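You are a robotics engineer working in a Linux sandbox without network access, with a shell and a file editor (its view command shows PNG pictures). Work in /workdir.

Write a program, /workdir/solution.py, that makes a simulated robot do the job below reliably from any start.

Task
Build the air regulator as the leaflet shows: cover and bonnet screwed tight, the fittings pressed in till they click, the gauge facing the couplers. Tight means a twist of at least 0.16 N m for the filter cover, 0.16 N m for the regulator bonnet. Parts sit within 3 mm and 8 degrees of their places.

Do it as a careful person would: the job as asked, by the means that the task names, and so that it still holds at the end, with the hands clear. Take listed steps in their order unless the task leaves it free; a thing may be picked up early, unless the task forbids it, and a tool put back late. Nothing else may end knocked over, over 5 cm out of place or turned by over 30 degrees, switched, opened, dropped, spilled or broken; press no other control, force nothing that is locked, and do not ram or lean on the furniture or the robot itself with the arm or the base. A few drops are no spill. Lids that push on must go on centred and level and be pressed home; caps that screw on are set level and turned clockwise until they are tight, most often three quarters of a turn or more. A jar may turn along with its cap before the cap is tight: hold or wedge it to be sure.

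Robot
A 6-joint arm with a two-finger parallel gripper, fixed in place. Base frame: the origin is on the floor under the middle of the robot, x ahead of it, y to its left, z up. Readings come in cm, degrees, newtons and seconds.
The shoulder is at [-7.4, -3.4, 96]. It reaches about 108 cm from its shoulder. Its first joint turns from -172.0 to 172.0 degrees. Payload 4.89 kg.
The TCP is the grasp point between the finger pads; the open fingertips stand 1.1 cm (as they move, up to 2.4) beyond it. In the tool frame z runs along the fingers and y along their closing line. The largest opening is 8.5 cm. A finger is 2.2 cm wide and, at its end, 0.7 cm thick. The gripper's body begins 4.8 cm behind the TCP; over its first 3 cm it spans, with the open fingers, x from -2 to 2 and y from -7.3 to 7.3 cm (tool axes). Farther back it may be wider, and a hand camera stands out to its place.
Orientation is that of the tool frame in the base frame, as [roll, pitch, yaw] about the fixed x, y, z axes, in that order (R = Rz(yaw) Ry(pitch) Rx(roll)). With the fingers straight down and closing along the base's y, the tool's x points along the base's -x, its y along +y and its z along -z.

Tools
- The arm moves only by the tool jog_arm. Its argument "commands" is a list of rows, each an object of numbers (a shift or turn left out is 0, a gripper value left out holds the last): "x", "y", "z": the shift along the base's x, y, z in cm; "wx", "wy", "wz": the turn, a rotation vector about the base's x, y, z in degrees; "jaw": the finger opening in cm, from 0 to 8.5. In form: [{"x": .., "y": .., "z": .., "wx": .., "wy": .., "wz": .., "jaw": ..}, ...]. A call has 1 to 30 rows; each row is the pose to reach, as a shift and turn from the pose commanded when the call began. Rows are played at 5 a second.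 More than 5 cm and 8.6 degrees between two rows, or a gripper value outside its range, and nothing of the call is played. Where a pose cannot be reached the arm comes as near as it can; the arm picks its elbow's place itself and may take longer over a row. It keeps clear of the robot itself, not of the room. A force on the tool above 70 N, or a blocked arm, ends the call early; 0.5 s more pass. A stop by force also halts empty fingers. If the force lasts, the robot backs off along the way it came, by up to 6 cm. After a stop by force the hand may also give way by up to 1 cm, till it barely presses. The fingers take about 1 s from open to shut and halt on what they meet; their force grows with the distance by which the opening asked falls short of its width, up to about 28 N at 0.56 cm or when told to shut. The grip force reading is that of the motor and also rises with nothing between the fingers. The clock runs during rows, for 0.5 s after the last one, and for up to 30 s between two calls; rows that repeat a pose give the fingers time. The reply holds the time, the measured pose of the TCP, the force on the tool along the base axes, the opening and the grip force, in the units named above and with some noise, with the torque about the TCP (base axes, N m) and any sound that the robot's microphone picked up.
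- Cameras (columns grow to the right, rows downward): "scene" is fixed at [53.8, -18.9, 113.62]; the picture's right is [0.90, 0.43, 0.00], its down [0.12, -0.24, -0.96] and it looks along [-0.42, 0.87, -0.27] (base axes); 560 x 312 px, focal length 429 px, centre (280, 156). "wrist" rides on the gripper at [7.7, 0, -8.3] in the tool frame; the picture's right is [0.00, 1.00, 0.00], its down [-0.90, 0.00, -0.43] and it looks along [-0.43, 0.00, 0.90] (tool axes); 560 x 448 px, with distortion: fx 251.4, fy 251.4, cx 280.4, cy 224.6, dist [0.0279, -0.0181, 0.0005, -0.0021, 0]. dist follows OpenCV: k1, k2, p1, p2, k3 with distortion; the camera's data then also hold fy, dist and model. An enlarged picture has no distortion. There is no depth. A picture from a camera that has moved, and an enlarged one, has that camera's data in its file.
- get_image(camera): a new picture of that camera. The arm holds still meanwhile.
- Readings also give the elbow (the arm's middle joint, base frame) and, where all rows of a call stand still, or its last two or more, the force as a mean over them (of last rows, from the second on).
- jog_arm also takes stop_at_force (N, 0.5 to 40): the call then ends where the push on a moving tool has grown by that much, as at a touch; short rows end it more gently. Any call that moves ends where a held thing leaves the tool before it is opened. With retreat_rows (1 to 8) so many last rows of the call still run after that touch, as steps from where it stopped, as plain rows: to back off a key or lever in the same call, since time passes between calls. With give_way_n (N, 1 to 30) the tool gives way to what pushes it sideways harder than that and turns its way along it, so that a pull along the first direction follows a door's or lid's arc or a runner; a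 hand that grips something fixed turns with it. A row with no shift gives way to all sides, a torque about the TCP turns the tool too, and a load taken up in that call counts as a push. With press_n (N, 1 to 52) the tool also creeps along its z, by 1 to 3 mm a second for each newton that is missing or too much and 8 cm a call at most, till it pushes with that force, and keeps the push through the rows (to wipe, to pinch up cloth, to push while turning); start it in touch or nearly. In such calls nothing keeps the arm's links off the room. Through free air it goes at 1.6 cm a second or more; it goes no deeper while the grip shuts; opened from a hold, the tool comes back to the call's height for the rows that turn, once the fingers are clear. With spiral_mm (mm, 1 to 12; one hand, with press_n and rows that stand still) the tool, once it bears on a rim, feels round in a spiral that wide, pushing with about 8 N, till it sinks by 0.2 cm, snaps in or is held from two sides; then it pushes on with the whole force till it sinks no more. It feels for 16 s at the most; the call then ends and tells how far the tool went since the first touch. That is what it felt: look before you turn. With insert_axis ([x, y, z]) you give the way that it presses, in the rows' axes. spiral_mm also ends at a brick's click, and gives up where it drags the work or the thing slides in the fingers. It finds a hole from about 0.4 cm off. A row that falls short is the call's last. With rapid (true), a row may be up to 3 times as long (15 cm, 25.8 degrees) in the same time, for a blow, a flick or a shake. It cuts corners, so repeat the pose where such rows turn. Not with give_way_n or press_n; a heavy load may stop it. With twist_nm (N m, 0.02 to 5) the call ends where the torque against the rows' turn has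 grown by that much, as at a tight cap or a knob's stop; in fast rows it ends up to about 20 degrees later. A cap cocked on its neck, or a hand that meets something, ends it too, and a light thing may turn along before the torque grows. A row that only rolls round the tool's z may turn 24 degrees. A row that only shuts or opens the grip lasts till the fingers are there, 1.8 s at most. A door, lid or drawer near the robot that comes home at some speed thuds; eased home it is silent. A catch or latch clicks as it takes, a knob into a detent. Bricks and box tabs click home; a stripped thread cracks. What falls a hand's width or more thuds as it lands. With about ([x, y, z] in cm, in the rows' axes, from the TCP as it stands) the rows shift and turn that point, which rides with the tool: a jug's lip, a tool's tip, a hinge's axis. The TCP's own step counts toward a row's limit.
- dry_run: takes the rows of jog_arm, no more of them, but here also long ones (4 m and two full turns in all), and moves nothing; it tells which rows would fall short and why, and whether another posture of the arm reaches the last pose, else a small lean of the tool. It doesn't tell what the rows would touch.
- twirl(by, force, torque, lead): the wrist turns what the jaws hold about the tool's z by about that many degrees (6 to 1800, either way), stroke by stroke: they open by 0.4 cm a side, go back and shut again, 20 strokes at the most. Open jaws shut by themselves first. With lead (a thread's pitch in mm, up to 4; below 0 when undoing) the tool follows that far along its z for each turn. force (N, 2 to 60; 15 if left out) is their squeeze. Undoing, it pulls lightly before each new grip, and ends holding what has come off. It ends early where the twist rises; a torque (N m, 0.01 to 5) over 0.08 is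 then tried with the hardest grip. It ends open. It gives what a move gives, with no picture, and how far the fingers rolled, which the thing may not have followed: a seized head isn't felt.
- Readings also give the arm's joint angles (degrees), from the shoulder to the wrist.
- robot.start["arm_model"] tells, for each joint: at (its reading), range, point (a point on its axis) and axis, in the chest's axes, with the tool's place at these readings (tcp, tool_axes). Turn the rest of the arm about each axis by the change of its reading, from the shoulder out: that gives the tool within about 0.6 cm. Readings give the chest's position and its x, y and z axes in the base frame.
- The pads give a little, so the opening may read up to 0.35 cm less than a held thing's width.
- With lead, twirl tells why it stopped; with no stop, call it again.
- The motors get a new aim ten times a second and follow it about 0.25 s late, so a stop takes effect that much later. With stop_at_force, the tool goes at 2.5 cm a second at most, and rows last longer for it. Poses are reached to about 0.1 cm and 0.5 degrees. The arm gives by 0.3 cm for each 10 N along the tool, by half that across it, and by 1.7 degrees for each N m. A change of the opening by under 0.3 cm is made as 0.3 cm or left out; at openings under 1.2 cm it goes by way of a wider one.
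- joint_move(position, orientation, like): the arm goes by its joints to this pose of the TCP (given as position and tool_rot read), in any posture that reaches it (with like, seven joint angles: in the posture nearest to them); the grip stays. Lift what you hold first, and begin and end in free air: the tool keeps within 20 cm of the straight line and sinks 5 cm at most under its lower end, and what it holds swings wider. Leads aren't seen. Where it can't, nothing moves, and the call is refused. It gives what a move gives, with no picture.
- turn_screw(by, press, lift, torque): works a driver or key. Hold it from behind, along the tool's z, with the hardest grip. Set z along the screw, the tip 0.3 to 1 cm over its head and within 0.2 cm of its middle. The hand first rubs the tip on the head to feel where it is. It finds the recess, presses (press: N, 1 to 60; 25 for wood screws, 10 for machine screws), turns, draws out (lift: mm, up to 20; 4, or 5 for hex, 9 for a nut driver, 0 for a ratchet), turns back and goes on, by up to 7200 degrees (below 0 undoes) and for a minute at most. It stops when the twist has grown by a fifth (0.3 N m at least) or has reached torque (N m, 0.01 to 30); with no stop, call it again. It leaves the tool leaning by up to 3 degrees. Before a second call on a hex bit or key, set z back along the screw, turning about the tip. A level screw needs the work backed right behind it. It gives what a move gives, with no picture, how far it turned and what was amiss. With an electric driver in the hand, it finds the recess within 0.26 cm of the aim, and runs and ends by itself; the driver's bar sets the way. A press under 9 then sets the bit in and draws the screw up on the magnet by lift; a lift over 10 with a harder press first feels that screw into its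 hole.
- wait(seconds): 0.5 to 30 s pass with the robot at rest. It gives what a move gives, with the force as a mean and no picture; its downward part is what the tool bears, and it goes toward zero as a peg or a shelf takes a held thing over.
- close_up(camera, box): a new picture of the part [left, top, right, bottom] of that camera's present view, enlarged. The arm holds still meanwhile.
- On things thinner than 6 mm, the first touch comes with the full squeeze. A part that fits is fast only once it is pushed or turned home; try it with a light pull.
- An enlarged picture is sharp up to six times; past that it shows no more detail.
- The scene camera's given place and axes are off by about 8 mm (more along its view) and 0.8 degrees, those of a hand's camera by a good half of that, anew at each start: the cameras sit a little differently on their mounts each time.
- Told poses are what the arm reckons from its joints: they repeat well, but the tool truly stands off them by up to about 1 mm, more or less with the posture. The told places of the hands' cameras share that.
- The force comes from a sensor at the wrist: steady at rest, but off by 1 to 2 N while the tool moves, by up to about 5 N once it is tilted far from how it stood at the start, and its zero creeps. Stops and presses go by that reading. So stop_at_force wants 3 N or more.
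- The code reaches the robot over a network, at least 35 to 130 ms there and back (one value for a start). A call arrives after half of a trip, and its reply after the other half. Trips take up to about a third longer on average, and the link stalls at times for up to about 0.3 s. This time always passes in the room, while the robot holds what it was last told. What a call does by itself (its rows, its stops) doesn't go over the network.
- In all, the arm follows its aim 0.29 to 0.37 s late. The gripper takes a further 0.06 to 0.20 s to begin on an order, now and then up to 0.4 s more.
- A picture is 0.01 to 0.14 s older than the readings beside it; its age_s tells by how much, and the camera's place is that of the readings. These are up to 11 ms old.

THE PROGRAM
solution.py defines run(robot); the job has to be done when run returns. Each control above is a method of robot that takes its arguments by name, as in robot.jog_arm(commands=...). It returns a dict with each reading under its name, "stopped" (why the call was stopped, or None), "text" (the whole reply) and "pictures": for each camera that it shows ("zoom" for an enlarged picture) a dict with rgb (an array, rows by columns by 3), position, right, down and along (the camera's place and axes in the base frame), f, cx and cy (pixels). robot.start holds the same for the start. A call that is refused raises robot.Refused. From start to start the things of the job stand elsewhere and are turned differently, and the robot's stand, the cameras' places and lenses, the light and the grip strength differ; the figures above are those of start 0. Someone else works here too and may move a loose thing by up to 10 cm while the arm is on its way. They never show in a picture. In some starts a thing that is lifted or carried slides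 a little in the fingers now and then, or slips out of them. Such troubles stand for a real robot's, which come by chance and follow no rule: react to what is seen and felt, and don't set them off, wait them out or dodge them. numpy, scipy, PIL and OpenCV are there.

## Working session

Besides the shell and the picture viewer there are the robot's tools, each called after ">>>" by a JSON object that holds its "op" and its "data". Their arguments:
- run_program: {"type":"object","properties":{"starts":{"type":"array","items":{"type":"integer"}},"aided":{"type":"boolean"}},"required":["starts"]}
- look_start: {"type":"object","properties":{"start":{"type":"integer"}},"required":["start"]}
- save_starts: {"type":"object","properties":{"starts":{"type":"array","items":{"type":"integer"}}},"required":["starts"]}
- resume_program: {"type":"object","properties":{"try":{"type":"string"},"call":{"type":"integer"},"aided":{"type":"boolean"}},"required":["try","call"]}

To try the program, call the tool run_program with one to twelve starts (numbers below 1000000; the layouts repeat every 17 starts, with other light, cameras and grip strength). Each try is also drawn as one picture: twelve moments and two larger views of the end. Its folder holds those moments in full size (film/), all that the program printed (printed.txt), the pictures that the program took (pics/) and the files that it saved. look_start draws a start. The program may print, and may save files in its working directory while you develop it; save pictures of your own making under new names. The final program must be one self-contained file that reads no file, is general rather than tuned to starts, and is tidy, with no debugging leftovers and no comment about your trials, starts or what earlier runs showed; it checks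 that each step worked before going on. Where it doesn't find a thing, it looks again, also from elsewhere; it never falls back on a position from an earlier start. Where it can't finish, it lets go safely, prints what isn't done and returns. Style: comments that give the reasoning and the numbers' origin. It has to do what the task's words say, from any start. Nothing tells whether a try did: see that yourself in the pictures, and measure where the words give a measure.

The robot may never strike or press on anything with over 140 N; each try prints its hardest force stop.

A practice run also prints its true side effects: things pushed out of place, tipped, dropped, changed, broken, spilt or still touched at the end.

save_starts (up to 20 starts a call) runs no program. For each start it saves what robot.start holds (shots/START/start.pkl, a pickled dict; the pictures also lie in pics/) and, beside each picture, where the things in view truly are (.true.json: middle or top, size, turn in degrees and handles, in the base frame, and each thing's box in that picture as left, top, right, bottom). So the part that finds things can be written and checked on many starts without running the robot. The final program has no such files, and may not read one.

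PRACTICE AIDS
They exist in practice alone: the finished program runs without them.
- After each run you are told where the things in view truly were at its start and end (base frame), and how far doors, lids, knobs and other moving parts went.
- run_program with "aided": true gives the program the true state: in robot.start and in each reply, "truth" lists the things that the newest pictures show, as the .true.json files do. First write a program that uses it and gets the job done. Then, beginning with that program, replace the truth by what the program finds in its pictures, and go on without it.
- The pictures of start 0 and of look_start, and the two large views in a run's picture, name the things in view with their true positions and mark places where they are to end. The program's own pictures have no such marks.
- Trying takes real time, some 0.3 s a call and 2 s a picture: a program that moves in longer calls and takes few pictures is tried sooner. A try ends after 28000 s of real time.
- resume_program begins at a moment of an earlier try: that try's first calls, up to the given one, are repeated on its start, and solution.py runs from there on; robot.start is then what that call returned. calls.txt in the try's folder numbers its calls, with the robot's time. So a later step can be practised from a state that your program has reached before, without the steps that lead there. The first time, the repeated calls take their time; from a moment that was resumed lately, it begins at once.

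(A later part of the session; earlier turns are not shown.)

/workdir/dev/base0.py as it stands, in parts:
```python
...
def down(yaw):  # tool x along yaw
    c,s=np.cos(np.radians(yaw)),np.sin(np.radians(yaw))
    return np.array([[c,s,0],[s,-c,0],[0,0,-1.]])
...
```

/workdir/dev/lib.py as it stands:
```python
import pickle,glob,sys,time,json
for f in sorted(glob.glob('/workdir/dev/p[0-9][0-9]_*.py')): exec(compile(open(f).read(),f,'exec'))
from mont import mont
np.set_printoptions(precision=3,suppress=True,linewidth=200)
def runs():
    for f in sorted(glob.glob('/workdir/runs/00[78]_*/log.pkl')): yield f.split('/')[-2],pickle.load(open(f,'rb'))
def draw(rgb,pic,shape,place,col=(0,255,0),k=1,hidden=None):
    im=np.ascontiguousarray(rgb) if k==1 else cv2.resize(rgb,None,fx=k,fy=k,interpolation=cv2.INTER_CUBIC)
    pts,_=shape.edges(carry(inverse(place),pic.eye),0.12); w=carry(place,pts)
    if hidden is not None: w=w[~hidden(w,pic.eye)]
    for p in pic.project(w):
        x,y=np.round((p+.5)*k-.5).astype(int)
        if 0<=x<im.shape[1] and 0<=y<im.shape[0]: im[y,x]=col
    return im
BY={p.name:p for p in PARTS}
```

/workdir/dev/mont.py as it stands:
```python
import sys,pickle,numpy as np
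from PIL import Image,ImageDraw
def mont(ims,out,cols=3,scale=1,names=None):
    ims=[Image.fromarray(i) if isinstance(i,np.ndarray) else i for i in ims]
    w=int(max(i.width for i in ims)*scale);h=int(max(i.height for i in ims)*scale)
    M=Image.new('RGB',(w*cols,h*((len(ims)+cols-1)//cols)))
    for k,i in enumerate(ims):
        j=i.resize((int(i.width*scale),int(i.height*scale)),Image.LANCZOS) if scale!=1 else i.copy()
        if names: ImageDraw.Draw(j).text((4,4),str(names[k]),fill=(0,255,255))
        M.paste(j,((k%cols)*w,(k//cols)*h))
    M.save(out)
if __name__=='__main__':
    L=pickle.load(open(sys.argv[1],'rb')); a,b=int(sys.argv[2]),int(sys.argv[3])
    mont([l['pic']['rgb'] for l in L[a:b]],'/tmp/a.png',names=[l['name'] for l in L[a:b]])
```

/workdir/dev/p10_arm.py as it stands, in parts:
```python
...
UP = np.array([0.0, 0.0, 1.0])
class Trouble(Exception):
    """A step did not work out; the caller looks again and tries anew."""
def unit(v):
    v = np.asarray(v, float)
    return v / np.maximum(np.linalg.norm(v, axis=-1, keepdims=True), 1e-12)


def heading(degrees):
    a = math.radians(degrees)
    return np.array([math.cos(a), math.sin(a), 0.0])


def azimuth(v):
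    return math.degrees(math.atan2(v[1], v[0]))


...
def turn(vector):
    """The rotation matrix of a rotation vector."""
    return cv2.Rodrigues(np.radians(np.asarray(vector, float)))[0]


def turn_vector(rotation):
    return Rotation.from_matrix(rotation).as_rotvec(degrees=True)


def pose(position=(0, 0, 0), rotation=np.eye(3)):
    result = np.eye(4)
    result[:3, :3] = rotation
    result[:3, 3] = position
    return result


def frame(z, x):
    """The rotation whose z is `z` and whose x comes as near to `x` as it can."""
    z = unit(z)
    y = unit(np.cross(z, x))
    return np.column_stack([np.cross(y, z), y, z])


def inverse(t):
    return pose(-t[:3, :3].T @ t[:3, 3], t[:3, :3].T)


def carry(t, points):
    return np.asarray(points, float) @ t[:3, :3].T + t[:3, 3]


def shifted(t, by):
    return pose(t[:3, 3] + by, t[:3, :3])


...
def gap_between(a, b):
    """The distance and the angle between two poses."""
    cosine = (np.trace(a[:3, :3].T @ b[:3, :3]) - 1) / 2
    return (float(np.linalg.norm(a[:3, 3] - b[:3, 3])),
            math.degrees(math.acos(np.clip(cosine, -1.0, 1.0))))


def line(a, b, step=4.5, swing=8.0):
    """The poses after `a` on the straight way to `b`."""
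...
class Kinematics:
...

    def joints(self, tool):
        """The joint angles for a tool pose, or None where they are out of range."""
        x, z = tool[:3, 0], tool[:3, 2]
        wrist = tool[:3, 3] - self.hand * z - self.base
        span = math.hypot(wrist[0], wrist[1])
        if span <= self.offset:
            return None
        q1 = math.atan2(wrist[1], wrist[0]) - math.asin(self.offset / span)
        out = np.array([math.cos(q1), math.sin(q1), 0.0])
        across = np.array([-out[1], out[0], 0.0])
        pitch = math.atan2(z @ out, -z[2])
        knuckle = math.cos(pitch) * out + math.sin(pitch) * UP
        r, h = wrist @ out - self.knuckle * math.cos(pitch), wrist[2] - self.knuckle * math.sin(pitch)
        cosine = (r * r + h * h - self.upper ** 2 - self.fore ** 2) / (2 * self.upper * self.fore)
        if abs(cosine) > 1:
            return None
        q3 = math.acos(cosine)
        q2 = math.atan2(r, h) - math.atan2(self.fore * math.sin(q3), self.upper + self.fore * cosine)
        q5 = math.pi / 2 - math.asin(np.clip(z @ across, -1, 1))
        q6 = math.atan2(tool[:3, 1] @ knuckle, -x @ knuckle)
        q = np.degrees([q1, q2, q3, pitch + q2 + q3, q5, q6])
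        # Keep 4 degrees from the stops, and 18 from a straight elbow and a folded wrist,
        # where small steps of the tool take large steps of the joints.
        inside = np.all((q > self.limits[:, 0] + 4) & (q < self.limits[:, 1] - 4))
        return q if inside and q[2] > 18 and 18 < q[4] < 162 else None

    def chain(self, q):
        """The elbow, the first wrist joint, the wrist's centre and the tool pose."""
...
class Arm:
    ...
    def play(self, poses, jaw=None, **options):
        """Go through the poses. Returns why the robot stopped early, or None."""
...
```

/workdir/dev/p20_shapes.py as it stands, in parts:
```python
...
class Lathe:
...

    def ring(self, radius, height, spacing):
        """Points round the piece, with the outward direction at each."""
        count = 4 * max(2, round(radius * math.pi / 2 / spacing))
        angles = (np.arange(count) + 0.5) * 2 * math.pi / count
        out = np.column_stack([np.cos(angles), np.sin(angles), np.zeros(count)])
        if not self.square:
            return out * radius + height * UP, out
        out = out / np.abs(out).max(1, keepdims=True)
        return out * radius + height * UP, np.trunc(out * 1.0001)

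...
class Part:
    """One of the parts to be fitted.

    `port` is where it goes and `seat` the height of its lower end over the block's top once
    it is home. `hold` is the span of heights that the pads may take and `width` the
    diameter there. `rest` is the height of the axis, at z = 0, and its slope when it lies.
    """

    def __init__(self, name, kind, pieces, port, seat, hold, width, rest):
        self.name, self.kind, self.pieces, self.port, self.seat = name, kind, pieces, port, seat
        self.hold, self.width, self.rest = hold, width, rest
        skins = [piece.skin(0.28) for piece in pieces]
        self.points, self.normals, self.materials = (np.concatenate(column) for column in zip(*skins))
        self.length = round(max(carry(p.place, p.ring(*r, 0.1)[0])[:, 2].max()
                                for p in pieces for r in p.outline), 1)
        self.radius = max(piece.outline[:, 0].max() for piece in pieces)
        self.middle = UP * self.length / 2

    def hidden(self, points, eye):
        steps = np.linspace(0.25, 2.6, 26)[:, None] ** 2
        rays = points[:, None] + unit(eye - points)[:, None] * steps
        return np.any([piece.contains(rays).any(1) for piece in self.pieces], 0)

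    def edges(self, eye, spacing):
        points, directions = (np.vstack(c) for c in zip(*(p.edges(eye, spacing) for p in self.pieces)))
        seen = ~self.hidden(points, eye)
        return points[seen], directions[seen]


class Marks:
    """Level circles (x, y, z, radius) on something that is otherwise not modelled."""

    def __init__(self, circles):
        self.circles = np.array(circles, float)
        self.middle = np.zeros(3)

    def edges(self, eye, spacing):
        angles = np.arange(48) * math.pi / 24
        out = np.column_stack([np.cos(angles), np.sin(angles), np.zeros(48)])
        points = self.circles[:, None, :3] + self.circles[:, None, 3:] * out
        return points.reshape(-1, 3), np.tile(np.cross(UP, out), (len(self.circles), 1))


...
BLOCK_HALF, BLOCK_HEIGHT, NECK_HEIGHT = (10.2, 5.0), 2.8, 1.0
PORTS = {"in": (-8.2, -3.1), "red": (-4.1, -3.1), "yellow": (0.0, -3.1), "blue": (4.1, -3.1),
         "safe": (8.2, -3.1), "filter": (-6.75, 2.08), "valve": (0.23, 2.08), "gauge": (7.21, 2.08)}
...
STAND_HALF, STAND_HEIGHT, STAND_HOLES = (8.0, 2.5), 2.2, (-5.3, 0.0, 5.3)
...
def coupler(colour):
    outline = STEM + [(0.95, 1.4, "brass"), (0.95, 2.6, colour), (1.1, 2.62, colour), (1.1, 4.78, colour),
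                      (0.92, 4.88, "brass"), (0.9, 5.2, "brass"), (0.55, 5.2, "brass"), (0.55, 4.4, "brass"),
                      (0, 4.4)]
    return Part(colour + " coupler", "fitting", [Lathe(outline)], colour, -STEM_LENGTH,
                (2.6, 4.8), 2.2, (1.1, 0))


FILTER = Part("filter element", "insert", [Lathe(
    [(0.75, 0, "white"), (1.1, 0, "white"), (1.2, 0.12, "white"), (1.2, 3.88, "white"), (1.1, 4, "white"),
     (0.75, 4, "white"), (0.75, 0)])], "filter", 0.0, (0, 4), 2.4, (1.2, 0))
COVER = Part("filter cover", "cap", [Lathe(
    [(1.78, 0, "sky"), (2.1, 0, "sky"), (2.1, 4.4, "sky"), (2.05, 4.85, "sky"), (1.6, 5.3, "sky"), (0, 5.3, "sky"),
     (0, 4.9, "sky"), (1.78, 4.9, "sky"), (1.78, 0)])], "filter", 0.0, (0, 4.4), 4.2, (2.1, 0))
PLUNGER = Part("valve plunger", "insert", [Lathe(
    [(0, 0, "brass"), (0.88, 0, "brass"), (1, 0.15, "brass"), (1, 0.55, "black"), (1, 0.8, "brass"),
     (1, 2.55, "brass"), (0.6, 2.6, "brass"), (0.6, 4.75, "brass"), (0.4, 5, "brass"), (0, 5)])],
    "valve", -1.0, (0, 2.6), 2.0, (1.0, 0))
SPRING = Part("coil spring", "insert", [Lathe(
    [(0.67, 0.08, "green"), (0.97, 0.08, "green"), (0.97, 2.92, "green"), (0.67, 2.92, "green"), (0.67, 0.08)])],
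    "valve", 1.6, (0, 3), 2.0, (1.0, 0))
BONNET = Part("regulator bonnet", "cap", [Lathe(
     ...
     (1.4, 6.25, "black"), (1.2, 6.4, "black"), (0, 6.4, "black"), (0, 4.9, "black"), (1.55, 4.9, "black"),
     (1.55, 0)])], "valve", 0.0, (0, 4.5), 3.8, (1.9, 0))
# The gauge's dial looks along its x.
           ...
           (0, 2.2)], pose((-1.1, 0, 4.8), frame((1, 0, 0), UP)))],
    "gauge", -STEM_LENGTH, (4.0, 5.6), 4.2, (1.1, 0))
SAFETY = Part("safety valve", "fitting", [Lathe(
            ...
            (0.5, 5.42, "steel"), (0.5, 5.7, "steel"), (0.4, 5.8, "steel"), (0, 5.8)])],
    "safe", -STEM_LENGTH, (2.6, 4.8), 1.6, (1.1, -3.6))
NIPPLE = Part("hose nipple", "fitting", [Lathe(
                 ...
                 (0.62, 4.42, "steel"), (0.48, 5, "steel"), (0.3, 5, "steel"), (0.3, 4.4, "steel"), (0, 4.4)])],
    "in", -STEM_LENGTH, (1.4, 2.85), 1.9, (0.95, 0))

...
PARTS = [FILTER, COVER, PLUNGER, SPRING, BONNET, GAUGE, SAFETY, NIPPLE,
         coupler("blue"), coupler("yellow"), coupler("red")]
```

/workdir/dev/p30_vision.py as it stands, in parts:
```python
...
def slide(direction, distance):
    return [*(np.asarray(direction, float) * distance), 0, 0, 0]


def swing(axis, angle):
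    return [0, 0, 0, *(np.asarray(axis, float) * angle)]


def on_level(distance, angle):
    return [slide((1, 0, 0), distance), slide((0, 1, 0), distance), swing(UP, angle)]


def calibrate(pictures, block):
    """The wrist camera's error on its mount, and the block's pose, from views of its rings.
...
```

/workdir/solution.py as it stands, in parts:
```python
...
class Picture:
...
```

```bash
cd /workdir; cat dev/t3.py dev/base0.py dev/e3.py dev/tmp_pic.py; ls shots shots/0 shots/0/pics; cat shots/0/pics/*scene.true.json | head -c 2500
```

```text
import pickle
def run(robot):
    arm=Arm(robot); K=arm.kinematics; log=[]
    p0=robot.start['pictures']['wrist']
    mount=inverse(arm.tool)@pose(p0['position'],np.column_stack([p0['right'],p0['down'],p0['along']]))
    def go(T):
        qa=K.joints(arm.aim); qb=K.joints(T)
        if qb is None: print('unreachable'); return False
        n=max(1,int(np.ceil(max(np.abs(qa-qb).sum()/3,gap_between(arm.aim,T)[0]/1))))
        fine=[pose(arm.aim[:3,3]+(T[:3,3]-arm.aim[:3,3])*k,K.chain(qa+(qb-qa)*k)[3][:3,:3]) for k in np.arange(1,n+1)/n]
        path=[];last=arm.aim
        for a,b in zip(fine,fine[1:]+[None]):
            if b is None: path.append(a)
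            else:
                d,an=gap_between(last,b)
                if d>4.8 or an>8.3: path.append(a); last=a
        t0=arm.reply['time']
        r=arm.play(path+[T]); print(r,len(path),round(arm.reply['time']-t0,1),np.round(arm.tool[:3,3]-T[:3,3],2),np.round(turn_vector(arm.tool[:3,:3]@T[:3,:3].T),2),np.round(np.array(arm.reply['joint angles'])[[0,1,3,4,5,6]]-qb,1))
        return True
    def view(P,dist,yaw,lean):
        x=heading(yaw); R=frame(-UP,x); R=turn(-R[:,1]*lean)@R
        ray=R@np.array([-np.sin(np.radians(15)),0,np.cos(np.radians(15))])
        return pose(np.array(P)-dist*ray-R@mount[:3,3],R)
    def shot(name,box):
        r=robot.close_up(camera='wrist',box=box)
        log.append(dict(name=name,pic=r['pictures']['zoom'],tool=arm.tool,truth=r['truth'],box=box))
        return r['truth']
    T={t['name']:t for t in robot.start['truth']}
    for az in (42,15,70):
        go(view(heading(az)*64+UP*74,55,az+180,0))
        for t in shot('over',[0,0,560,448]): T[t['name']]=t
        b=find_block(Picture(log[-1]['pic'])); print(b)
        if b: break
    c=b[0]; u=heading(b[1]); back=b[1]-90
    for dy,lean in((80,0),(0,0),(-80,0),(0,35)):
        if go(view(c,29,back+dy,lean)): shot('cal',[150,60,410,268])
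    for k in(-1,0,1):
        for lean in (-8,0,10):
            if go(view(c+k*27*u-UP*2,48,back,lean)):
                for t in shot('survey',[130,48,430,288]): T[t['name']]=t
                break
    names=['hose nipple','safety valve','pressure gauge','yellow coupler','valve plunger','filter element','regulator bonnet','filter cover','coil spring','red coupler','blue coupler']
    rng=np.random.default_rng(int(arm.reply['position'][0]*100)%1000+int(abs(robot.start['position'][0])*100))
    pick=[T[n] for n in rng.choice(names,4,replace=False)]
    pick.sort(key=lambda t:-np.dot(t['centre'],u))
    for t in pick:
        for lean in (0,15,30):
            if go(view(t['centre'],24,azimuth(t['centre'])+180,lean)):
                shot(t['name'],[220,130,340,226]); break
    pickle.dump(dict(log=log,start=robot.start,truth=T),open('log.pkl','wb'))
import numpy as np, pickle, json, math, time
from scipy.spatial.transform import Rotation as Rot
def rpy(a): return Rot.from_euler('xyz',a,degrees=True).as_matrix()
def rv(v): return Rot.from_rotvec(np.asarray(v,float),degrees=True).as_matrix()
def down(yaw):  # tool x along yaw
    c,s=np.cos(np.radians(yaw)),np.sin(np.radians(yaw))
    return np.array([[c,s,0],[s,-c,0],[0,0,-1.]])
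class A:
    def __init__(s,robot):
        s.r=robot; s.last=robot.start; s.p=np.array(robot.start['position'],float); s.R=rpy(robot.start['tool_rot']); s.log=[]
    def go(s,p,R=None,jaw=None,step=4.5,ang=8,hold=1,**kw):
        p=np.array(p,float); R=s.R if R is None else R
        while True:
            d=p-s.p; w=Rot.from_matrix(R@s.R.T).as_rotvec(degrees=True)
            n=max(1,int(np.ceil(max(np.linalg.norm(d)/step,np.linalg.norm(w)/ang))))
            m=min(n,28); rows=[]
            for i in range(1,m+1):
                a=d*i/n; b=w*i/n
                row=dict(x=a[0],y=a[1],z=a[2],wx=b[0],wy=b[1],wz=b[2])
                if jaw is not None: row['jaw']=jaw
                rows.append({k:float(v) for k,v in row.items()})
            if m==n: rows+= [rows[-1]]*hold
            s.last=s.r.jog_arm(commands=rows,**kw)
            s.p=s.p+d*m/n; s.R=rv(w*m/n)@s.R
            if s.last['stopped'] or kw:
                s.p=np.array(s.last['position'],float); s.R=rpy(s.last['tool_rot']); print('stop',s.last['stopped']); return s.last
            if m==n: return s.last
    def shot(s,name,box=None,cam='wrist'):
        r=s.r.get_image(camera=cam) if box is None else s.r.close_up(camera=cam,box=[int(b) for b in box])
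        pic=r['pictures']['zoom' if box is not None else cam]
        s.log.append(dict(name=name,pic=pic,box=box,position=s.last['position'],tool_rot=s.last['tool_rot'],truth=r.get('truth'),keys=list(r.keys()),text=r['text']))
        return r
    def save(s): pickle.dump(s.log,open('log.pkl','wb'))
CAM=np.array([7.7,0,-8.3]); CAX=np.array([[0,1,0],[-.9025,0,-.4307],[-.4307,0,.9025]])
from lib import *
cal=pickle.load(open('cal.pkl','rb'))
def lying(part,xy,yaw,floor=74):
    z=unit(heading(yaw)+UP*np.tan(np.radians(part.rest[1]))); R=frame(z,-UP)
    p=np.array([xy[0],xy[1],floor+part.rest[0]])-heading(yaw)*part.length/2
    return pose(p,R)
out={};ims=[];names=[]
for n,D in runs():
    C,B=cal[n]; floor=B[2,3]-2.8
    pics=[(l,Picture(l['pic'],C)) for l in D['log'] if l['name'] not in('over',)]
    for part in PARTS:
        t=D['truth'][part.name]; c=np.array(t['centre'])
        ps=[(l,p) for l,p in pics if p.shows(p.project(c),25)]
        if not ps: print(n,part.name,'unseen'); continue
        P=[p for l,p in ps]
        if t['tilt']<10:
            T,q=fit(P,part,pose([c[0],c[1],floor]),on_level(.3,1)[:2])
        else:
            ys=[t['yaw']+k for k in(0,90,180,270)] if part is not SAFETY else range(0,360,15)
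            T,q=max((fit(P,part,lying(part,c,y,floor),on_level(.3,9)) for y in ys),key=lambda r:r[1])
        out[n,part.name]=(T,q)
        for l,p in ps:
            if l['name']==part.name:
                T2,q2=fit([p],part,T,on_level(.2,3))
                ims.append(draw(l['pic']['rgb'].copy(),p,part,T2)[70:380,100:460]); names.append(f'{part.name} {q2:.2f} {(carry(T2,part.middle)-c).round(2)}')
pickle.dump(out,open('poses.pkl','wb'))
for part in PARTS:
    print(part.name,np.array([v[1] for k,v in out.items() if k[1]==part.name]).round(2))
o=np.argsort(names); seen={}; sel=[]
for i in o:
    k=names[i].split()[0]+names[i].split()[1]; seen[k]=seen.get(k,0)+1
    if seen[k]<=2: sel.append(i)
mont([ims[i] for i in sel][:20],'/tmp/a.png',cols=5,names=[names[i] for i in sel])
class Picture:
    def __init__(self, shot, correction=np.eye(4)):
        self.rgb = shot["rgb"]
        self.told = pose(shot["position"], np.column_stack([shot["right"], shot["down"], shot["along"]]))
        self.f, self.centre = shot["f"], np.array([shot["cx"], shot["cy"]]) - 0.5
        self.size = np.array(self.rgb.shape[1::-1])
        self.correct(correction)
        logs = np.log(cv2.GaussianBlur(self.rgb.astype(np.float32), (0, 0), 0.8) + 10)
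        red, green, blue = np.moveaxis(logs, -1, 0)
        self.tones = np.dstack([logs.mean(-1), red - green, green - blue])
    def correct(self, correction):
        self.camera = self.told @ correction
        self.eye = self.camera[:3, 3]
    def project(self, points):
        local = (points - self.eye) @ self.camera[:3, :3]
        return self.centre + self.f * local[..., :2] / np.maximum(local[..., 2:], 0.5)
    def at_height(self, pixels, z):
        flat = (np.asarray(pixels, float) - self.centre) / self.f
        rays = np.concatenate([flat, np.ones_like(flat[..., :1])], -1) @ self.camera[:3, :3].T
        return self.eye + rays * (z - self.eye[2]) / np.minimum(rays[..., 2:], -0.05)
def blobs(mask):
    n,_,st,c=cv2.connectedComponentsWithStats(mask.astype(np.uint8))
    return c[1:],st[1:,4]
def find_block(pic):
    t=pic.tones-np.median(pic.tones.reshape(-1,3),0)
    masks=[t[...,1]>.55,(t[...,2]>.3)&(t[...,1]<.3),(t[...,2]<-.55)&(t[...,1]<-.35)]
    pts=[]
    for m in masks:
        c,a=blobs(m); P=pic.at_height(c,76.6); d=np.linalg.norm(P-pic.eye,axis=1)
        dep=(P-pic.eye)@pic.camera[:3,2]
        area=a*dep**3/pic.f**2/(pic.eye[2]-76.6)
        pts.append(P[(area>1.5)&(area<9)])
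    best=None
    for r in pts[0]:
        for b in pts[2]:
            for y in pts[1]:
                e=abs(np.linalg.norm(r-b)-8.3)+2*np.linalg.norm((r+b)/2-y)
                if e<1.2 and (best is None or e<best[0]): best=(e,y,azimuth(b-r))
    if best is None: return None
    e,y,yaw=best
    return y+3.1*heading(yaw+90),yaw,e
shots:
0
1
10
11
12
13
14
15
16
2
3
4
5
6
7
8
9

shots/0:
pics
start.pkl

shots/0/pics:
000_scene.json
000_scene.png
000_scene.true.json
000_wrist.json
000_wrist.png
000_wrist.true.json
{"time_s": 0.0, "things": [{"name": "filter element", "centre": [35.2, 72.1, 76.0], "size": [2.4, 2.4, 4.0], "yaw": 110.0, "tilt": 0, "foot_top_z": [74.0, 78.0], "box": [373, 199, 385, 219]}, {"name": "valve plunger", "centre": [32.9, 65.3, 76.5], "size": [2.0, 2.0, 5.0], "yaw": 16.0, "tilt": 0, "foot_top_z": [74.0, 79.0], "box": [356, 204, 366, 228]}, {"name": "coil spring", "centre": [41.6, 71.1, 75.5], "size": [2.0, 2.0, 3.0], "yaw": -76.0, "tilt": 0, "foot_top_z": [74.0, 77.0], "box": [402, 209, 412, 225]}, {"name": "hose nipple", "centre": [9.4, 70.8, 74.9], "size": [1.9, 1.9, 5.0], "yaw": -164.0, "tilt": 90, "foot_top_z": [74.0, 75.9], "box": [265, 193, 280, 201]}, {"name": "red coupler", "centre": [13.7, 76.9, 75.1], "size": [2.2, 2.2, 5.2], "yaw": 119.0, "tilt": 90, "foot_top_z": [74.0, 76.2], "box": [296, 186, 305, 193]}, {"name": "yellow coupler", "centre": [-0.3, 71.5, 75.1], "size": [2.2, 2.2, 5.2], "yaw": 148.0, "tilt": 90, "foot_top_z": [74.0, 76.2], "box": [237, 185, 251, 196]}, {"name": "blue coupler", "centre": [5.5, 58.8, 75.1], "size": [2.2, 2.2, 5.2], "yaw": 26.0, "tilt": 90, "foot_top_z": [74.0, 76.2], "box": [225, 206, 248, 216]}, {"name": "safety valve", "centre": [26.1, 73.7, 74.9], "size": [1.9, 1.9, 5.8], "yaw": -106.0, "tilt": 94, "foot_top_z":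 [73.8, 76.0], "box": [335, 198, 351, 210]}, {"name": "pressure gauge", "centre": [21.1, 48.5, 75.1], "size": [4.2, 2.2, 6.9], "yaw": -109.0, "tilt": 90, "foot_top_z": [74.0, 76.2], "box": [262, 232, 292, 252]}, {"name": "filter cover", "centre": [22.7, 87.4, 76.1], "size": [4.2, 4.2, 5.3], "yaw": 0.0, "tilt": 90, "foot_top_z": [74.0, 78.2], "box": [335, 172, 358, 190]}, {"name": "regulator bonnet", "centre": [47.1, 54.2, 75.9], "size": [3.8, 3.8, 6.4], "yaw": -6.0, "tilt": 90, "foot_top_z": [74.0, 77.8], "box": [401, 241, 442, 268]}]}
```

View /workdir/start0/pics/000_scene.png

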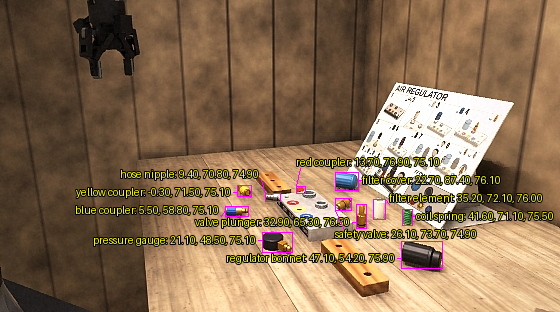

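```bash
cd /workdir/dev; 
python - <<'E'
import re
s=open('p00_head.py').read()
open('p00_head.py','w').write("""import functools
import itertools
import math

import cv2
import numpy as np
from scipy.optimize import least_squares
from scipy.spatial.transform import Rotation

""")
E
cat > p40_scene.py <<'E'

# ----------------------------------------------------------------------------
# Room for the hand. The hand is a set of balls (x, y, z, radius) in the tool
# frame, and the things on the table are boxes and cylinders.
# ----------------------------------------------------------------------------

PAD_HALF, PAD_LENGTH = 1.1, 3.75


def fingertip(gap):
    """How far the fingertips stand beyond the TCP; they swing on links 5.5 cm long."""
    return math.sqrt(5.5 ** 2 - (gap / 2 - 0.68) ** 2) - 3.1


def balls(xs, ys, zs, radius):
    return [(x, y, z, radius) for x in xs for y in ys for z in zs]


@functools.lru_cache(None)
def hand_balls(gap):
    """The hand as the scene camera shows it; the balls far from the tips include 0.4 cm to spare."""
    tip, across = fingertip(gap), np.linspace(-PAD_HALF, PAD_HALF, 5)
    finger = balls(across, (0, 0.75), (tip,), 0)
    for back in np.linspace(0.6, 4.2, 7):  # the back of a finger slopes out to its knuckle
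        finger += balls(across[::2], (0, 0.75), (tip - back,), 0)
        finger += balls((-0.85, 0, 0.85), (1.15 + 0.4 * back,), (tip - back,), 0)
    finger += balls((-0.7, 0.7), (0.8, 2.4), (tip - 4.9,), 0.9)
    side = np.array(finger) + (0, gap / 2, 0, 0)
    knuckle, elbow = np.array([gap / 2 + 1.9, tip - 5.6]), np.array([5.3 + 0.08 * gap, -8.2])
    links = [(x, *(knuckle + (elbow - knuckle) * k), 1.5) for x in (-0.8, 0.8) for k in (0, 0.33, 0.67, 1)]
    side = np.vstack([side, links])
    body = (balls((-1.1, 1.1), (-3, -1, 1, 3), (-5.8, -7.8), 1.3) + balls((0,), (0,), (-11, -14, -17, -20), 4.6)
            + balls((-4.2,), (-1.2, 1.2), (-9.2, -11.2), 1.9) + balls((0,), (0,), (-24.2,), 7.5)
            + balls((8.2,), (-0.7, 0.7), (-9.7,), 2.25) + balls((5.8,), (0,), (-11.5,), 2.0))
    return np.vstack([side, side * (1, -1, 1, 1), body])


class Solid:
    """A box, or with two half sizes (radius, height) a cylinder, round the origin of `place`."""

    def __init__(self, place, half):
        self.back, self.half = inverse(place), np.array(half, float)
        self.centre, self.reach = place[:3, 3], np.linalg.norm(half)

    def distance(self, points):
        local = np.abs(carry(self.back, points))
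        if len(self.half) == 2:
            local = np.stack([np.hypot(local[..., 0], local[..., 1]), local[..., 2]], -1)
        beyond = local - self.half
        return np.linalg.norm(np.maximum(beyond, 0), axis=-1) + np.minimum(beyond.max(-1), 0)


def solids_of(part, place):
    return [Solid(place @ centre, half) for centre, half in part.hull]


def slab(top, half, height):
    return Solid(top @ pose(-UP * height / 2), (*half, height / 2))


class Scene:
    """What stands where on the table."""

    def __init__(self, block):
        self.block = block
        self.table = block[2, 3] - BLOCK_HEIGHT
        self.stands = []
        self.others = []  # the leaflet, and whatever else is in the way
        self.places = {}  # the pose of each part whose place is known

    def port(self, name, height=0.0):
        """The pose of an upright part over a port, with its x to the front."""
        return self.block @ pose((*PORTS[name], height), turn(-90 * UP))

    def solids(self, without=None):
        result = [slab(self.block, BLOCK_HALF, BLOCK_HEIGHT)] + self.others
        result += [Solid(self.port(neck), (1.7, NECK_HEIGHT)) for neck in ("filter", "valve")]
        result += [slab(stand, STAND_HALF, STAND_HEIGHT) for stand in self.stands]
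        for part, place in self.places.items():
            if part is not without:
                result += solids_of(part, place)
        return result

    def room(self, tools, shape, solids, enough=1.0):
        """The least gap between the balls `shape` and the solids, for each tool pose."""
        tools = np.asarray(tools)
        points = shape[:, :3] @ tools[:, :3, :3].transpose(0, 2, 1) + tools[:, None, :3, 3]
        gaps = np.full(points.shape[:2], enough)
        radii = np.broadcast_to(shape[:, 3], gaps.shape)
        for solid in solids:
            near = np.sum((points - solid.centre) ** 2, -1) < (solid.reach + radii + enough) ** 2
            if near.any():
                gaps[near] = np.minimum(gaps[near], solid.distance(points[near]) - radii[near])
        # The table's height is known best, so the hand may come nearer to it.
        return np.minimum(gaps, 3 * (points[..., 2] - radii - self.table)).min(1)
E
python - <<'E'
s=open('/workdir/dev/p20_shapes.py').read()
s=s.replace("""        self.middle = UP * self.length / 2

    def hidden""","""        self.middle = UP * self.length / 2
        self.hull = [cylinder for piece in pieces for cylinder in piece.hull()]

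    def hidden""")
s=s.replace("""    def ring(self, radius, height, spacing):""","""    def hull(self):
        \"\"\"Cylinders (place, half sizes) that cover the piece: its thick span, and its thin ends.\"\"\"
        radii, heights = self.outline.T * np.array([[1.42 if self.square else 1], [1]])
        thick = heights[radii > 0.75 * radii.max()]
        spans = [(thick.min(), thick.max(), radii.max())]
        for end in (heights < thick.min(), heights > thick.max()):
            if end.any():
                spans.append((min(heights[end].min(), thick.max()), max(heights[end].max(), thick.min()),
                              radii[end].max()))
        return [(self.place @ pose(UP * (low + high) / 2), (radius, (high - low) / 2)) for low, high, radius in spans]

    def ring(self, radius, height, spacing):""")
open('/workdir/dev/p20_shapes.py','w').write(s)
E
python - <<'E'
import sys; sys.path.insert(0,'/workdir/dev')
from lib import *
for p in PARTS: print(p.name,p.length,[(c[:3,3].round(2).tolist(),np.round(h,2).tolist()) for c,h in p.hull])
print(len(hand_balls(3.0)))
for n,D in runs():
    print(n,[k for k in D['truth'] if k not in BY]); 
print([D['truth'][k] for k in D['truth'] if k not in BY])
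E
tail -c 1500 /workdir/runs/008_start0/printed.txt; ls /workdir/runs/008_start0
```

```text
filter element 4.0 [([0.0, 0.0, 2.0], [1.2, 2.0])]
filter cover 5.3 [([0.0, 0.0, 2.65], [2.1, 2.65])]
valve plunger 5.0 [([0.0, 0.0, 1.27], [1.0, 1.27]), ([0.0, 0.0, 3.78], [0.6, 1.23])]
coil spring 2.9 [([0.0, 0.0, 1.5], [0.97, 1.42])]
regulator bonnet 6.4 [([0.0, 0.0, 2.5], [1.9, 2.5]), ([0.0, 0.0, 5.7], [1.4, 0.7])]
pressure gauge 6.9 [([0.0, 0.0, 0.79], [0.5, 0.61]), ([0.0, 0.0, 0.09], [0.35, 0.09]), ([0.0, 0.0, 2.08], [0.99, 0.68]), ([0.0, 0.0, 4.8], [2.1, 1.1])]
safety valve 5.8 [([0.0, 0.0, 3.1], [0.95, 1.7]), ([0.0, 0.0, 0.7], [0.5, 0.7]), ([0.0, 0.0, 5.3], [0.6, 0.5])]
hose nipple 5.0 [([0.0, 0.0, 2.1], [0.95, 0.7]), ([0.0, 0.0, 0.7], [0.5, 0.7]), ([0.0, 0.0, 3.9], [0.65, 1.1])]
blue coupler 5.2 [([0.0, 0.0, 3.3], [1.1, 1.9]), ([0.0, 0.0, 0.7], [0.5, 0.7])]
yellow coupler 5.2 [([0.0, 0.0, 3.3], [1.1, 1.9]), ([0.0, 0.0, 0.7], [0.5, 0.7])]
red coupler 5.2 [([0.0, 0.0, 3.3], [1.1, 1.9]), ([0.0, 0.0, 0.7], [0.5, 0.7])]
198
007_start1 ['wooden stand', 'regulator block']
007_start2 ['regulator block', 'leaflet', 'wooden stand']
008_start0 ['wooden stand', 'regulator block', 'leaflet']
008_start10 ['cylinder liner', 'wooden stand', 'valve plate', 'regulator block', 'leaflet']
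008_start11 ['regulator block', 'wooden stand', 'leaflet']
008_start12 ['regulator block', 'wooden stand', 'leaflet']
008_start13 ['wooden stand', 'regulator block', 'leaflet']
008_start5 ['wooden stand', 'regulator block']
008_start6 ['wooden stand', 'regulator block']
008_start7 ['regulator block', 'wooden stand', 'leaflet']
008_start8 ['regulator block', 'wooden stand']
008_start9 ['wooden stand', 'regulator block']
[{'name': 'wooden stand', 'centre': [43.6, 33.9, 75.1], 'size': [16.0, 5.0, 2.2], 'yaw': -62.0, 'tilt': 0, 'foot_top_z': [74.0, 76.2]}, {'name': 'regulator block', 'centre': [29.0, 57.3, 75.9], 'size': [20.4, 10.0, 3.8], 'yaw': -45.0, 'tilt': 0, 'foot_top_z': [74.0, 77.8]}]
None 15 3.9 [0.01 0.01 0.03] [ 0.01  0.14 -0.  ] [-0.1  0.  -0.1 -0.1 -0.1 -0.1]
(array([22.65165295, 65.27640563, 76.6       ]), -45.495351781680654, np.float64(0.11078315592691189))
None 12 3.4 [-0.01  0.03  0.02] [ 0.08  0.06 -0.1 ] [-0.1 -0.   0.  -0.  -0.1  0. ]
None 14 3.8 [-0.01 -0.01  0.02] [-0.07 -0.21 -0.  ] [ 0.1 -0.   0.1  0.   0.2  0.1]
None 14 3.8 [0.02 0.03 0.02] [-0.06 -0.08 -0.  ] [ 0.   0.  -0.1 -0.1  0.   0. ]
None 12 3.3 [-0.03 -0.01  0.06] [-0.12 -0.11 -0.12] [ 0.1 -0.1 -0.1 -0.3  0.3  0.2]
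unreachable
unreachable
None 8 2.6 [ 0.   -0.05  0.02] [-0.   -0.14 -0.22] [ 0.  -0.   0.2 -0.   0.2  0.3]
None 7 2.3 [ 0.01  0.01 -0.01] [0.21 0.07 0.07] [-0.  -0.1  0.2  0.3 -0.2 -0.1]
None 6 2.2 [0.01 0.01 0.06] [ 0.14 -0.   -0.02] [-0.1  0.  -0.  -0.1 -0.1 -0.1]
None 7 2.4 [0.02 0.02 0.02] [ 0.15 -0.13  0.09] [-0.1 -0.   0.1  0.2  0.  -0.1]
None 6 2.1 [-0.07 -0.06  0.02] [-0.18 -0.14 -0.28] [ 0.  -0.   0.1 -0.   0.2  0.3]
None 7 2.4 [-0.06 -0.02  0.04] [-0.21 -0.08 -0.16] [ 0.1  0.1 -0.2 -0.3  0.2  0.3]
unreachable
None 8 2.6 [-0.05 -0.06  0.02] [-0.22 -0.04 -0.07] [ 0.1 -0.1  0.  -0.2  0.1  0. ]
calls.txt
film
film.png
log.pkl
pics
printed.txt
solution.py
```

```bash
cd /workdir/dev; 
python - <<'E'
s=open('/workdir/dev/p20_shapes.py').read()
s=s.replace('''    `port` is where it goes and `seat` the height of its lower end over the block's top once
    it is home. `hold` is the span of heights that the pads may take and `width` the
    diameter there. `rest` is the height of the axis, at z = 0, and its slope when it lies.
    """

    def __init__(self, name, kind, pieces, port, seat, hold, width, rest):
        self.name, self.kind, self.pieces, self.port, self.seat = name, kind, pieces, port, seat
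        self.hold, self.width, self.rest = hold, width, rest
''','''    `port` is where it goes and `seat` the height of its lower end over the block's top once
    it is home. `rest` is the height of the axis, at z = 0, and its slope when it lies.
    """

    def __init__(self, name, kind, pieces, port, seat, holds, rest):
        self.name, self.kind, self.pieces, self.port, self.seat = name, kind, pieces, port, seat
        self.holds, self.rest = holds, rest
''')
s=s.replace('''class Marks:''','''class Hold:
    """Where the pads may take a part: on both sides of the line from `a` to `b`, `width` apart.

    `across` is their closing line; on a round part any line square to the axis will do.
    """

    def __init__(self, a, b, width, across=None):
        self.line = np.linspace(np.array(a, float), np.array(b, float), 25)
        self.length, self.width, self.across = math.dist(a, b), width, across


def round_hold(low, high, width):
    return [Hold(UP * low, UP * high, width)]


class Marks:''')
s=s.replace("(2.6, 4.8), 2.2, (1.1, 0))","round_hold(2.6, 4.8, 2.2), (1.1, 0))")
s=s.replace("(0, 4), 2.4, (1.2, 0))","round_hold(0.1, 3.9, 2.4), (1.2, 0))")
s=s.replace("(0, 4.4), 4.2, (2.1, 0))","round_hold(0, 4.5, 4.2), (2.1, 0))")
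s=s.replace("(0, 2.6), 2.0, (1.0, 0))","round_hold(0.2, 2.55, 2.0) + round_hold(2.6, 4.75, 1.2), (1.0, 0))")
s=s.replace("(0, 3), 2.0, (1.0, 0))","round_hold(0, 3, 2.0), (1.0, 0))")
s=s.replace("(0, 4.5), 3.8, (1.9, 0))","round_hold(0, 4.7, 3.8), (1.9, 0))")
s=s.replace("(4.0, 5.6), 4.2, (1.1, 0))","\n    [Hold((-1.1, 0, 4.8), (1.1, 0, 4.8), 4.2, (0, 1, 0)), Hold(UP * 3.4, UP * 6.8, 2.2, (1, 0, 0))], (1.1, 0))")
s=s.replace("(2.6, 4.8), 1.6, (1.1, -3.6))","round_hold(2.6, 4.8, 1.6), (1.1, -3.6))")
s=s.replace("(1.4, 2.85), 1.9, (0.95, 0))","round_hold(1.4, 2.85, 1.9), (0.95, 0))")
open('/workdir/dev/p20_shapes.py','w').write(s)
E
cat > p50_hand.py <<'E'

# ----------------------------------------------------------------------------
# Moving the hand and its camera over the table
# ----------------------------------------------------------------------------

class Hand(Arm):
    """The arm, with ways that keep clear of the scene, and the wrist camera."""

    CRUISE = 6.8  # over the table: higher than any loose part, should one have been moved

    def __init__(self, robot):
        super().__init__(robot)
        self.lens = robot.start["pictures"]["wrist"]
        axes = np.column_stack([self.lens[key] for key in ("right", "down", "along")])
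        self.mount = inverse(self.tool) @ pose(self.lens["position"], axes)
        self.correction = np.eye(4)
        self.scene = None
        self.held = None  # the part in the fingers ...
        self.grip = None  # ... and its pose in the tool frame

    def shape(self):
        own = hand_balls(round(max(self.gap, self.jaw), 1))
        if self.held is None:
            return own
        points = carry(self.grip, self.held.points[::7])
        return np.vstack([own, np.column_stack([points, np.full(len(points), 0.1)])])

    def sweep(self, a, b):
        """Close poses from `a` to `b`. The TCP goes straight while the tool turns as the
        joints would turn it, which never winds the wrist into its stop."""
        qa, qb = self.kinematics.joints(a), self.kinematics.joints(b)
        if qa is None or qb is None:
            return None
        count = 1 + int(max(np.abs(qb - qa).sum() / 3, gap_between(a, b)[0]))
        poses = [pose(a[:3, 3] + (b - a)[:3, 3] * k, self.kinematics.chain(qa + (qb - qa) * k)[3][:3, :3])
                 for k in np.arange(1, count) / count] + [b]
        for t in poses:
            q = self.kinematics.joints(t, spare=1)
            if q is None or np.abs(q - qa).max() > 20:
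                return None
            qa = q
        return poses

    def route(self, goal):
        """The rows to `goal`: up, across as low as the scene lets, and down. None if there is no way."""
        start, shape = self.aim, self.shape()
        if self.scene is None:
            across = self.sweep(start, goal)
            return across and thinned(start, across)
        solids = self.scene.solids(self.held)
        needs = [self.scene.table + self.CRUISE - (carry(t, shape[:, :3])[:, 2] - shape[:, 3]).min()
                 for t in (start, goal)]
        for extra in (0, 2, 4, 7, 11, 16, 22):
            a, b = (shifted(t, UP * max(0, need + extra)) for t, need in zip((start, goal), needs))
            # A bend towards the robot goes round the leaflet.
            for bend in (0, 12) if extra else (0,):
                across = self.sweep(a, b)
                if across is None:
                    continue
                inward = unit((self.kinematics.base - goal[:3, 3]) * (1, 1, 0))
                across = [shifted(t, inward * bend * math.sin(math.pi * (k + 1) / len(across)))
                          for k, t in enumerate(across)]
                if (self.scene.room(across, shape, solids, 1.5).min() > 1.2
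                        and all(self.kinematics.joints(t, spare=1) is not None for t in across[::3])):
                    return thinned(start, line(start, a, 1) + across + line(b, goal, 1), (a, b))
        return None

    def travel(self, goal, jaw=None):
        rows = self.route(goal)
        if rows is None:
            raise Trouble("no free way")
        stopped = self.play(rows, jaw)
        if stopped:
            raise Trouble("stopped on the way: " + stopped)

    def view(self, point, distance, yaw, lean):
        """The tool pose from which the camera sees `point` a little above the fingers."""
        rotation = frame(-UP, heading(yaw))
        rotation = turn(-rotation[:, 1] * lean) @ rotation
        ray = rotation @ (-math.sin(math.radians(15)), 0, math.cos(math.radians(15)))
        return pose(point - distance * ray - rotation @ self.mount[:3, 3], rotation)

    def shoot(self, points=None):
        """An enlarged picture that just holds the points, or the whole view."""
        height, width = self.lens["rgb"].shape[:2]
        size, box = np.array([width, height]), [0, 0, width, height]
        if points is not None:
            local = carry(inverse(self.tool @ self.mount @ self.correction), points)
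            pixels = self.lens["f"] * local[:, :2] / np.maximum(local[:, 2:], 1) + (self.lens["cx"], self.lens["cy"])
            low, high = np.clip(pixels.min(0), 0, size), np.clip(pixels.max(0), 0, size)
            span = size * max(1 / 6, ((high - low) / size).max())
            corner = np.clip((low + high - span) / 2, 0, size - span)
            box = [int(v) for v in (*corner, *(corner + span))]
        return Picture(self.robot.close_up(camera="wrist", box=box)["pictures"]["zoom"], self.correction)


def thinned(start, poses, corners=()):
    """As few of the poses as the limit on a row (5 cm, 8.6 degrees) allows."""
    rows = [start]
    for here, then in zip(poses, poses[1:]):
        distance, angle = gap_between(rows[-1], then)
        corner = any(np.allclose(here, t) for t in corners) and gap_between(rows[-1], here)[0] > 0.5
        if distance > 4.5 or angle > 8 or corner:
            rows.append(here)
    return rows[1:] + poses[-1:]
E
python - <<'E'
s=open('/workdir/dev/p10_arm.py').read()
s=s.replace('''    def joints(self, tool):
        """The joint angles for a tool pose, or None where they are out of range."""''','''    def joints(self, tool, spare=4):
        """The joint angles for a tool pose, or None where they come within `spare` of a limit."""''')
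s=s.replace('''        # Keep 4 degrees from the stops, and 18 from a straight elbow and a folded wrist,
        # where small steps of the tool take large steps of the joints.
        inside = np.all((q > self.limits[:, 0] + 4) & (q < self.limits[:, 1] - 4))
        return q if inside and q[2] > 18 and 18 < q[4] < 162 else None''','''        # Near a straight elbow or a folded wrist, small steps of the tool take large ones of the joints.
        inside = np.all((q > self.limits[:, 0] + spare) & (q < self.limits[:, 1] - spare))
        return q if inside and min(q[2], q[4], 180 - q[4]) > 12 + 2 * spare else None''')
open('/workdir/dev/p10_arm.py','w').write(s)
E
cat > p60_grasps.py <<'E'

# ----------------------------------------------------------------------------
# Choosing grasps
# ----------------------------------------------------------------------------

PLAY = 0.55  # how far each finger stands off a part before it closes


class Grasp:
    """A way to take a part: the tool's pose, and how long a line the pads touch."""

    def __init__(self, tool, place, hold, lean, bite):
        self.tool, self.grip = tool, inverse(tool) @ place
        self.width, self.lean, self.bite = hold.width, lean, bite
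        self.room = 0.0


def grasps(part, place, table, leans):
    """Grasps with a level closing line and the fingers leaning from the plumb line by `leans`."""
    for hold in part.holds:
        contact = carry(place, hold.line)
        axis = unit(contact[-1] - contact[0])
        if hold.across is not None:
            sides = [sign * place[:3, :3] @ hold.across for sign in (1, -1)]
        elif abs(axis[2]) > 0.9:
            sides = [unit(np.cross(axis, heading(yaw))) for yaw in range(0, 360, 15)]
        else:
            sides = [sign * unit(np.cross(UP, axis)) for sign in (1, -1)]
        tip = fingertip(hold.width)
        for y, lean in itertools.product((y for y in sides if abs(y[2]) < 0.3), leans):
            z = turn(y * lean) @ unit(y * y[2] - UP)
            rotation = np.column_stack([np.cross(y, z), y, z])
            for point in contact[::3]:
                tool = pose(point - z * (tip - 1.1), rotation)
                lowest = carry(tool, [(x, 0, tip) for x in (-PAD_HALF, PAD_HALF)])[:, 2].min()
                tool = shifted(tool, UP * max(0, table + 0.2 - lowest))
                local = carry(inverse(tool), contact)
                touching = (np.abs(local[:, 0]) < PAD_HALF) & (local[:, 2] < tip) & (local[:, 2] > tip - PAD_LENGTH)
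                bite = touching.mean() * hold.length
                if bite >= 1.1:
                    yield Grasp(tool, place, hold, lean, bite)
E
cat > x1.py <<'E'

import pickle
LOG=[]
def lying(part,xy,yaw,floor=74):
    z=unit(heading(yaw)+UP*np.tan(np.radians(part.rest[1]))); R=frame(z,-UP)
    return pose(np.array([xy[0],xy[1],floor+part.rest[0]])-heading(yaw)*part.length/2,R)
class Spy:
    def __init__(s,r): s.r=r; s.start=r.start; s.T={t['name']:t for t in r.start['truth']}; s.stands={}; s.last=None
    def __getattr__(s,n):
        def f(**k):
            r=getattr(s.r,n)(**k); s.last=r
            for t in r.get('truth') or []:
                s.T[t['name']]=t
                if t['name']=='wooden stand': s.stands[round(t['centre'][0]/8),round(t['centre'][1]/8)]=t
            LOG.append((n,k,{a:b for a,b in r.items()})); return r
        return f
def around(c,r): return np.array(c)+r*np.vstack([np.eye(3),-np.eye(3)])
def setup(robot):
    robot=Spy(robot); H=Hand(robot)
    H.travel(H.view(heading(45)*64+UP*74,55,225,0)); H.shoot()
    if 'regulator block' not in robot.T: H.travel(H.view(heading(15)*64+UP*74,55,195,0)); H.shoot()
    t=robot.T['regulator block']; c=np.array(t['centre'])*(1,1,0)+UP*76.8; B=pose(c,turn(UP*t['yaw']))
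    back=t['yaw']-90; P=[]; r=carry(B,(0,-3.1,0))
    for dy,lean in((80,0),(0,0),(-80,0),(0,35)):
        try: H.travel(H.view(r,27,back+dy,lean)); P.append(H.shoot(carry(B,[(-10,-5,0),(10,-5,0),(10,5,0),(-10,5,0)])))
        except Trouble as e: print(e)
    H.correction,B,sp=calibrate(P,B); S=H.scene=Scene(B); print('cal',sp,B[:3,3],c)
    for k in(-1,1):
        try: H.travel(H.view(c+k*25*B[:3,0],50,back,0)); H.shoot()
        except Trouble as e: print(e)
    S.stands=[pose(np.array(t['centre'])+UP*1.1,turn(UP*t['yaw'])) for t in robot.stands.values()]
    if 'leaflet' in robot.T:
        t=robot.T['leaflet']; L=pose(np.array(t['centre']),turn(UP*t['yaw'])); 
        S.others=[Solid(L@pose((0,1.5,0),turn((-33,0,0))),(22,2.5,17))]; print(t)
    for p in PARTS:
        t=robot.T[p.name]; S.places[p]=pose((*t['centre'][:2],74)) if t['tilt']<10 else lying(p,t['centre'],t['yaw']+90)
        if t['tilt']>10 : S.others_=0
    return robot,H,S
def locate(robot,H,part):
    S=H.scene; t=robot.T[part.name]; c=np.array(t['centre'])
    for lean in(0,15,30,40):
        v=H.view(c,24,azimuth(c)+180,lean)
        if H.route(v): break
    H.travel(v); H.shoot(); t=robot.T[part.name]; c=np.array(t['centre']); P=[H.shoot(around(c,5))]
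    if t['tilt']<10: T,q=fit(P,part,pose([c[0],c[1],c[2]-part.length/2]),on_level(.3,1)[:2])
    else: T,q=max((fit(P,part,lying(part,c,y,S.table),on_level(.3,9)) for y in range(0,360,15)),key=lambda r:r[1])
    S.places[part]=T; return T
def choose(H,part,leans,targets,release):
    S=H.scene; K=H.kinematics; T=S.places[part]; best=None
    G=[g for g in grasps(part,T,S.table,leans) if K.joints(g.tool) is not None and K.joints(shifted(g.tool,UP*8)) is not None]
    for g in G: g.room=S.room([g.tool],hand_balls(g.width+2*PLAY),S.solids())[0]
    G=[g for g in G if g.room>.2]; sol=S.solids(part)
    for g in G:
        tools=[t@inverse(g.grip) for t in targets]; tools=[t for t in tools if K.joints(t) is not None]
        if not tools: continue
        rooms=S.room(tools,hand_balls(g.width+.7),sol); k=rooms.argmax()
        sc=min(g.room,.6)+min(rooms[k],.6)*1.5+min(g.bite,2)*.6-abs(abs(g.lean)-abs(np.mean(np.abs(leans))))*.003-abs(K.joints(tools[k])[5])*.001
        if rooms[k]>.15 and (best is None or sc>best[0]): best=(sc,g,tools[k],rooms[k])
    if best: print(part.name,len(G),'lean',best[1].lean,'bite %.2f room %.2f %.2f'%(best[1].bite,best[1].room,best[3]),'grip',best[1].grip[:3,3].round(2),best[1].grip[:3,2].round(2))
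    else: print(part.name,'no plan',len(G))
    return best
def say(robot,H,tag,part=None):
    r=H.reply; s=f"{tag}: F{np.round(H.force,1).tolist()} gap {H.gap} stop={r['stopped']}"
    if H.held is not None: s+=' z=%.2f'%((H.tool@H.grip)[2,3]-H.scene.block[2,3])
    print(s)
def truth(robot,H,part):
    t=robot.T[part.name]; c=carry(inverse(H.scene.block),t['centre'])
    print('   truth',part.name,(c-(*PORTS[part.port],part.length/2)).round(2),'yaw',t['yaw'],'tilt',t['tilt'],t['foot_top_z'])
def pick(robot,H,part,g):
    H.travel(shifted(g.tool,UP*5),g.width+2*PLAY)
    H.play(line(H.aim,g.tool,1.2),stop_at_force=8); say(robot,H,'down')
    H.play([g.tool]*3,jaw=max(0,g.width-1)); say(robot,H,'closed')
    H.held,H.grip=part,g.grip
    H.play(line(H.aim,shifted(g.tool,UP*5),2)); say(robot,H,'lifted')
def inhand(H):
    p=H.held; T=H.tool@H.grip; P=H.shoot(around(carry(T,p.middle),p.length/2+1)); R=H.tool[:3,:3]
    T2,q=fit([P],p,T,[slide(R[:,0],.4),slide(R[:,2],.4),swing(R[:,1],8)])
    d=inverse(H.tool)@T2; print('   inhand q %.2f'%q,'shift',(carry(d,p.middle)-carry(H.grip,p.middle)).round(2),'turn',turn_vector(d[:3,:3]@H.grip[:3,:3].T).round(1))
def release(robot,H,g,up=7):
    p=H.held; H.scene.places[p]=H.tool@H.grip
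    H.play([H.aim]*3,jaw=g.width+.7); H.held=None
    H.play(line(H.aim,shifted(H.aim,UP*up),2)); H.shoot(around(carry(H.scene.places[p],p.middle),5)); truth(robot,H,p)
def spin(T,step=10): return [T@pose(rotation=turn(UP*a)) for a in range(0,360,step)]
def setin(robot,H,part,leans,level,entry,deep,force=4):
    S=H.scene; locate(robot,H,part)
    b=choose(H,part,leans,spin(S.port(part.port,level)),0)
    if not b: return None
    _,g,t,_=b; pick(robot,H,part,g); inhand(H)
    H.travel(shifted(t,UP*(entry-level+1.5))); inhand(H)
    H.play(line(H.aim,shifted(t,UP*(entry-level+.3)),1))
    H.play(line(H.aim,shifted(t,UP*(deep-level)),.2),stop_at_force=force); say(robot,H,'lowered'); print('   ',H.reply['text'][:200].replace('\n',' '))
    return g
BY={p.name:p for p in PARTS}
def run(robot):
    try: go(*setup(robot))
    finally:
        pickle.dump(LOG,open('log.pkl','wb'))
E
cat > x1a.py <<'E'
def go(robot,H,S):
    for part,level,entry,deep in((FILTER,-.5,1,-1.2),(PLUNGER,-1.5,1,-2.2),(SPRING,1.2,3.6,.3)):
        g=setin(robot,H,part,(0,),level,entry,deep)
        if g: inhand(H); release(robot,H,g)
    for n in('blue coupler','yellow coupler','red coupler','safety valve','hose nipple'):
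        part=BY[n]
        g=setin(robot,H,part,(-50,-45,-40,-35,35,40,45,50),-.9,0,-.95)
        if g:
            inhand(H); release(robot,H,g)
            top=S.port(part.port,part.length)[:3,3]
            H.travel(pose(top+UP*(2.37+.5),frame(-UP,-S.block[:3,1])),0)
            for f in(4,8,16,25):
                H.play(line(H.aim,pose(top+UP*(2.37-2.6),H.aim[:3,:3]),.15),stop_at_force=f); say(robot,H,'press %d foot %.2f'%(f,H.tool[2,3]-2.37-top[2])); print('   ',H.reply['text'][-150:].replace('\n',' '))
            H.play(line(H.aim,shifted(H.aim,UP*7),2)); H.shoot(around(top,5)); truth(robot,H,part)
E
cat > mk.sh <<'E'
#!/bin/sh
cd /workdir/dev; cat p[0-9][0-9]_*.py "$@" > ../solution.py; python -m py_compile ../solution.py
E
chmod +x mk.sh; ./mk.sh x1.py x1a.py
```

```text
(no output)
```

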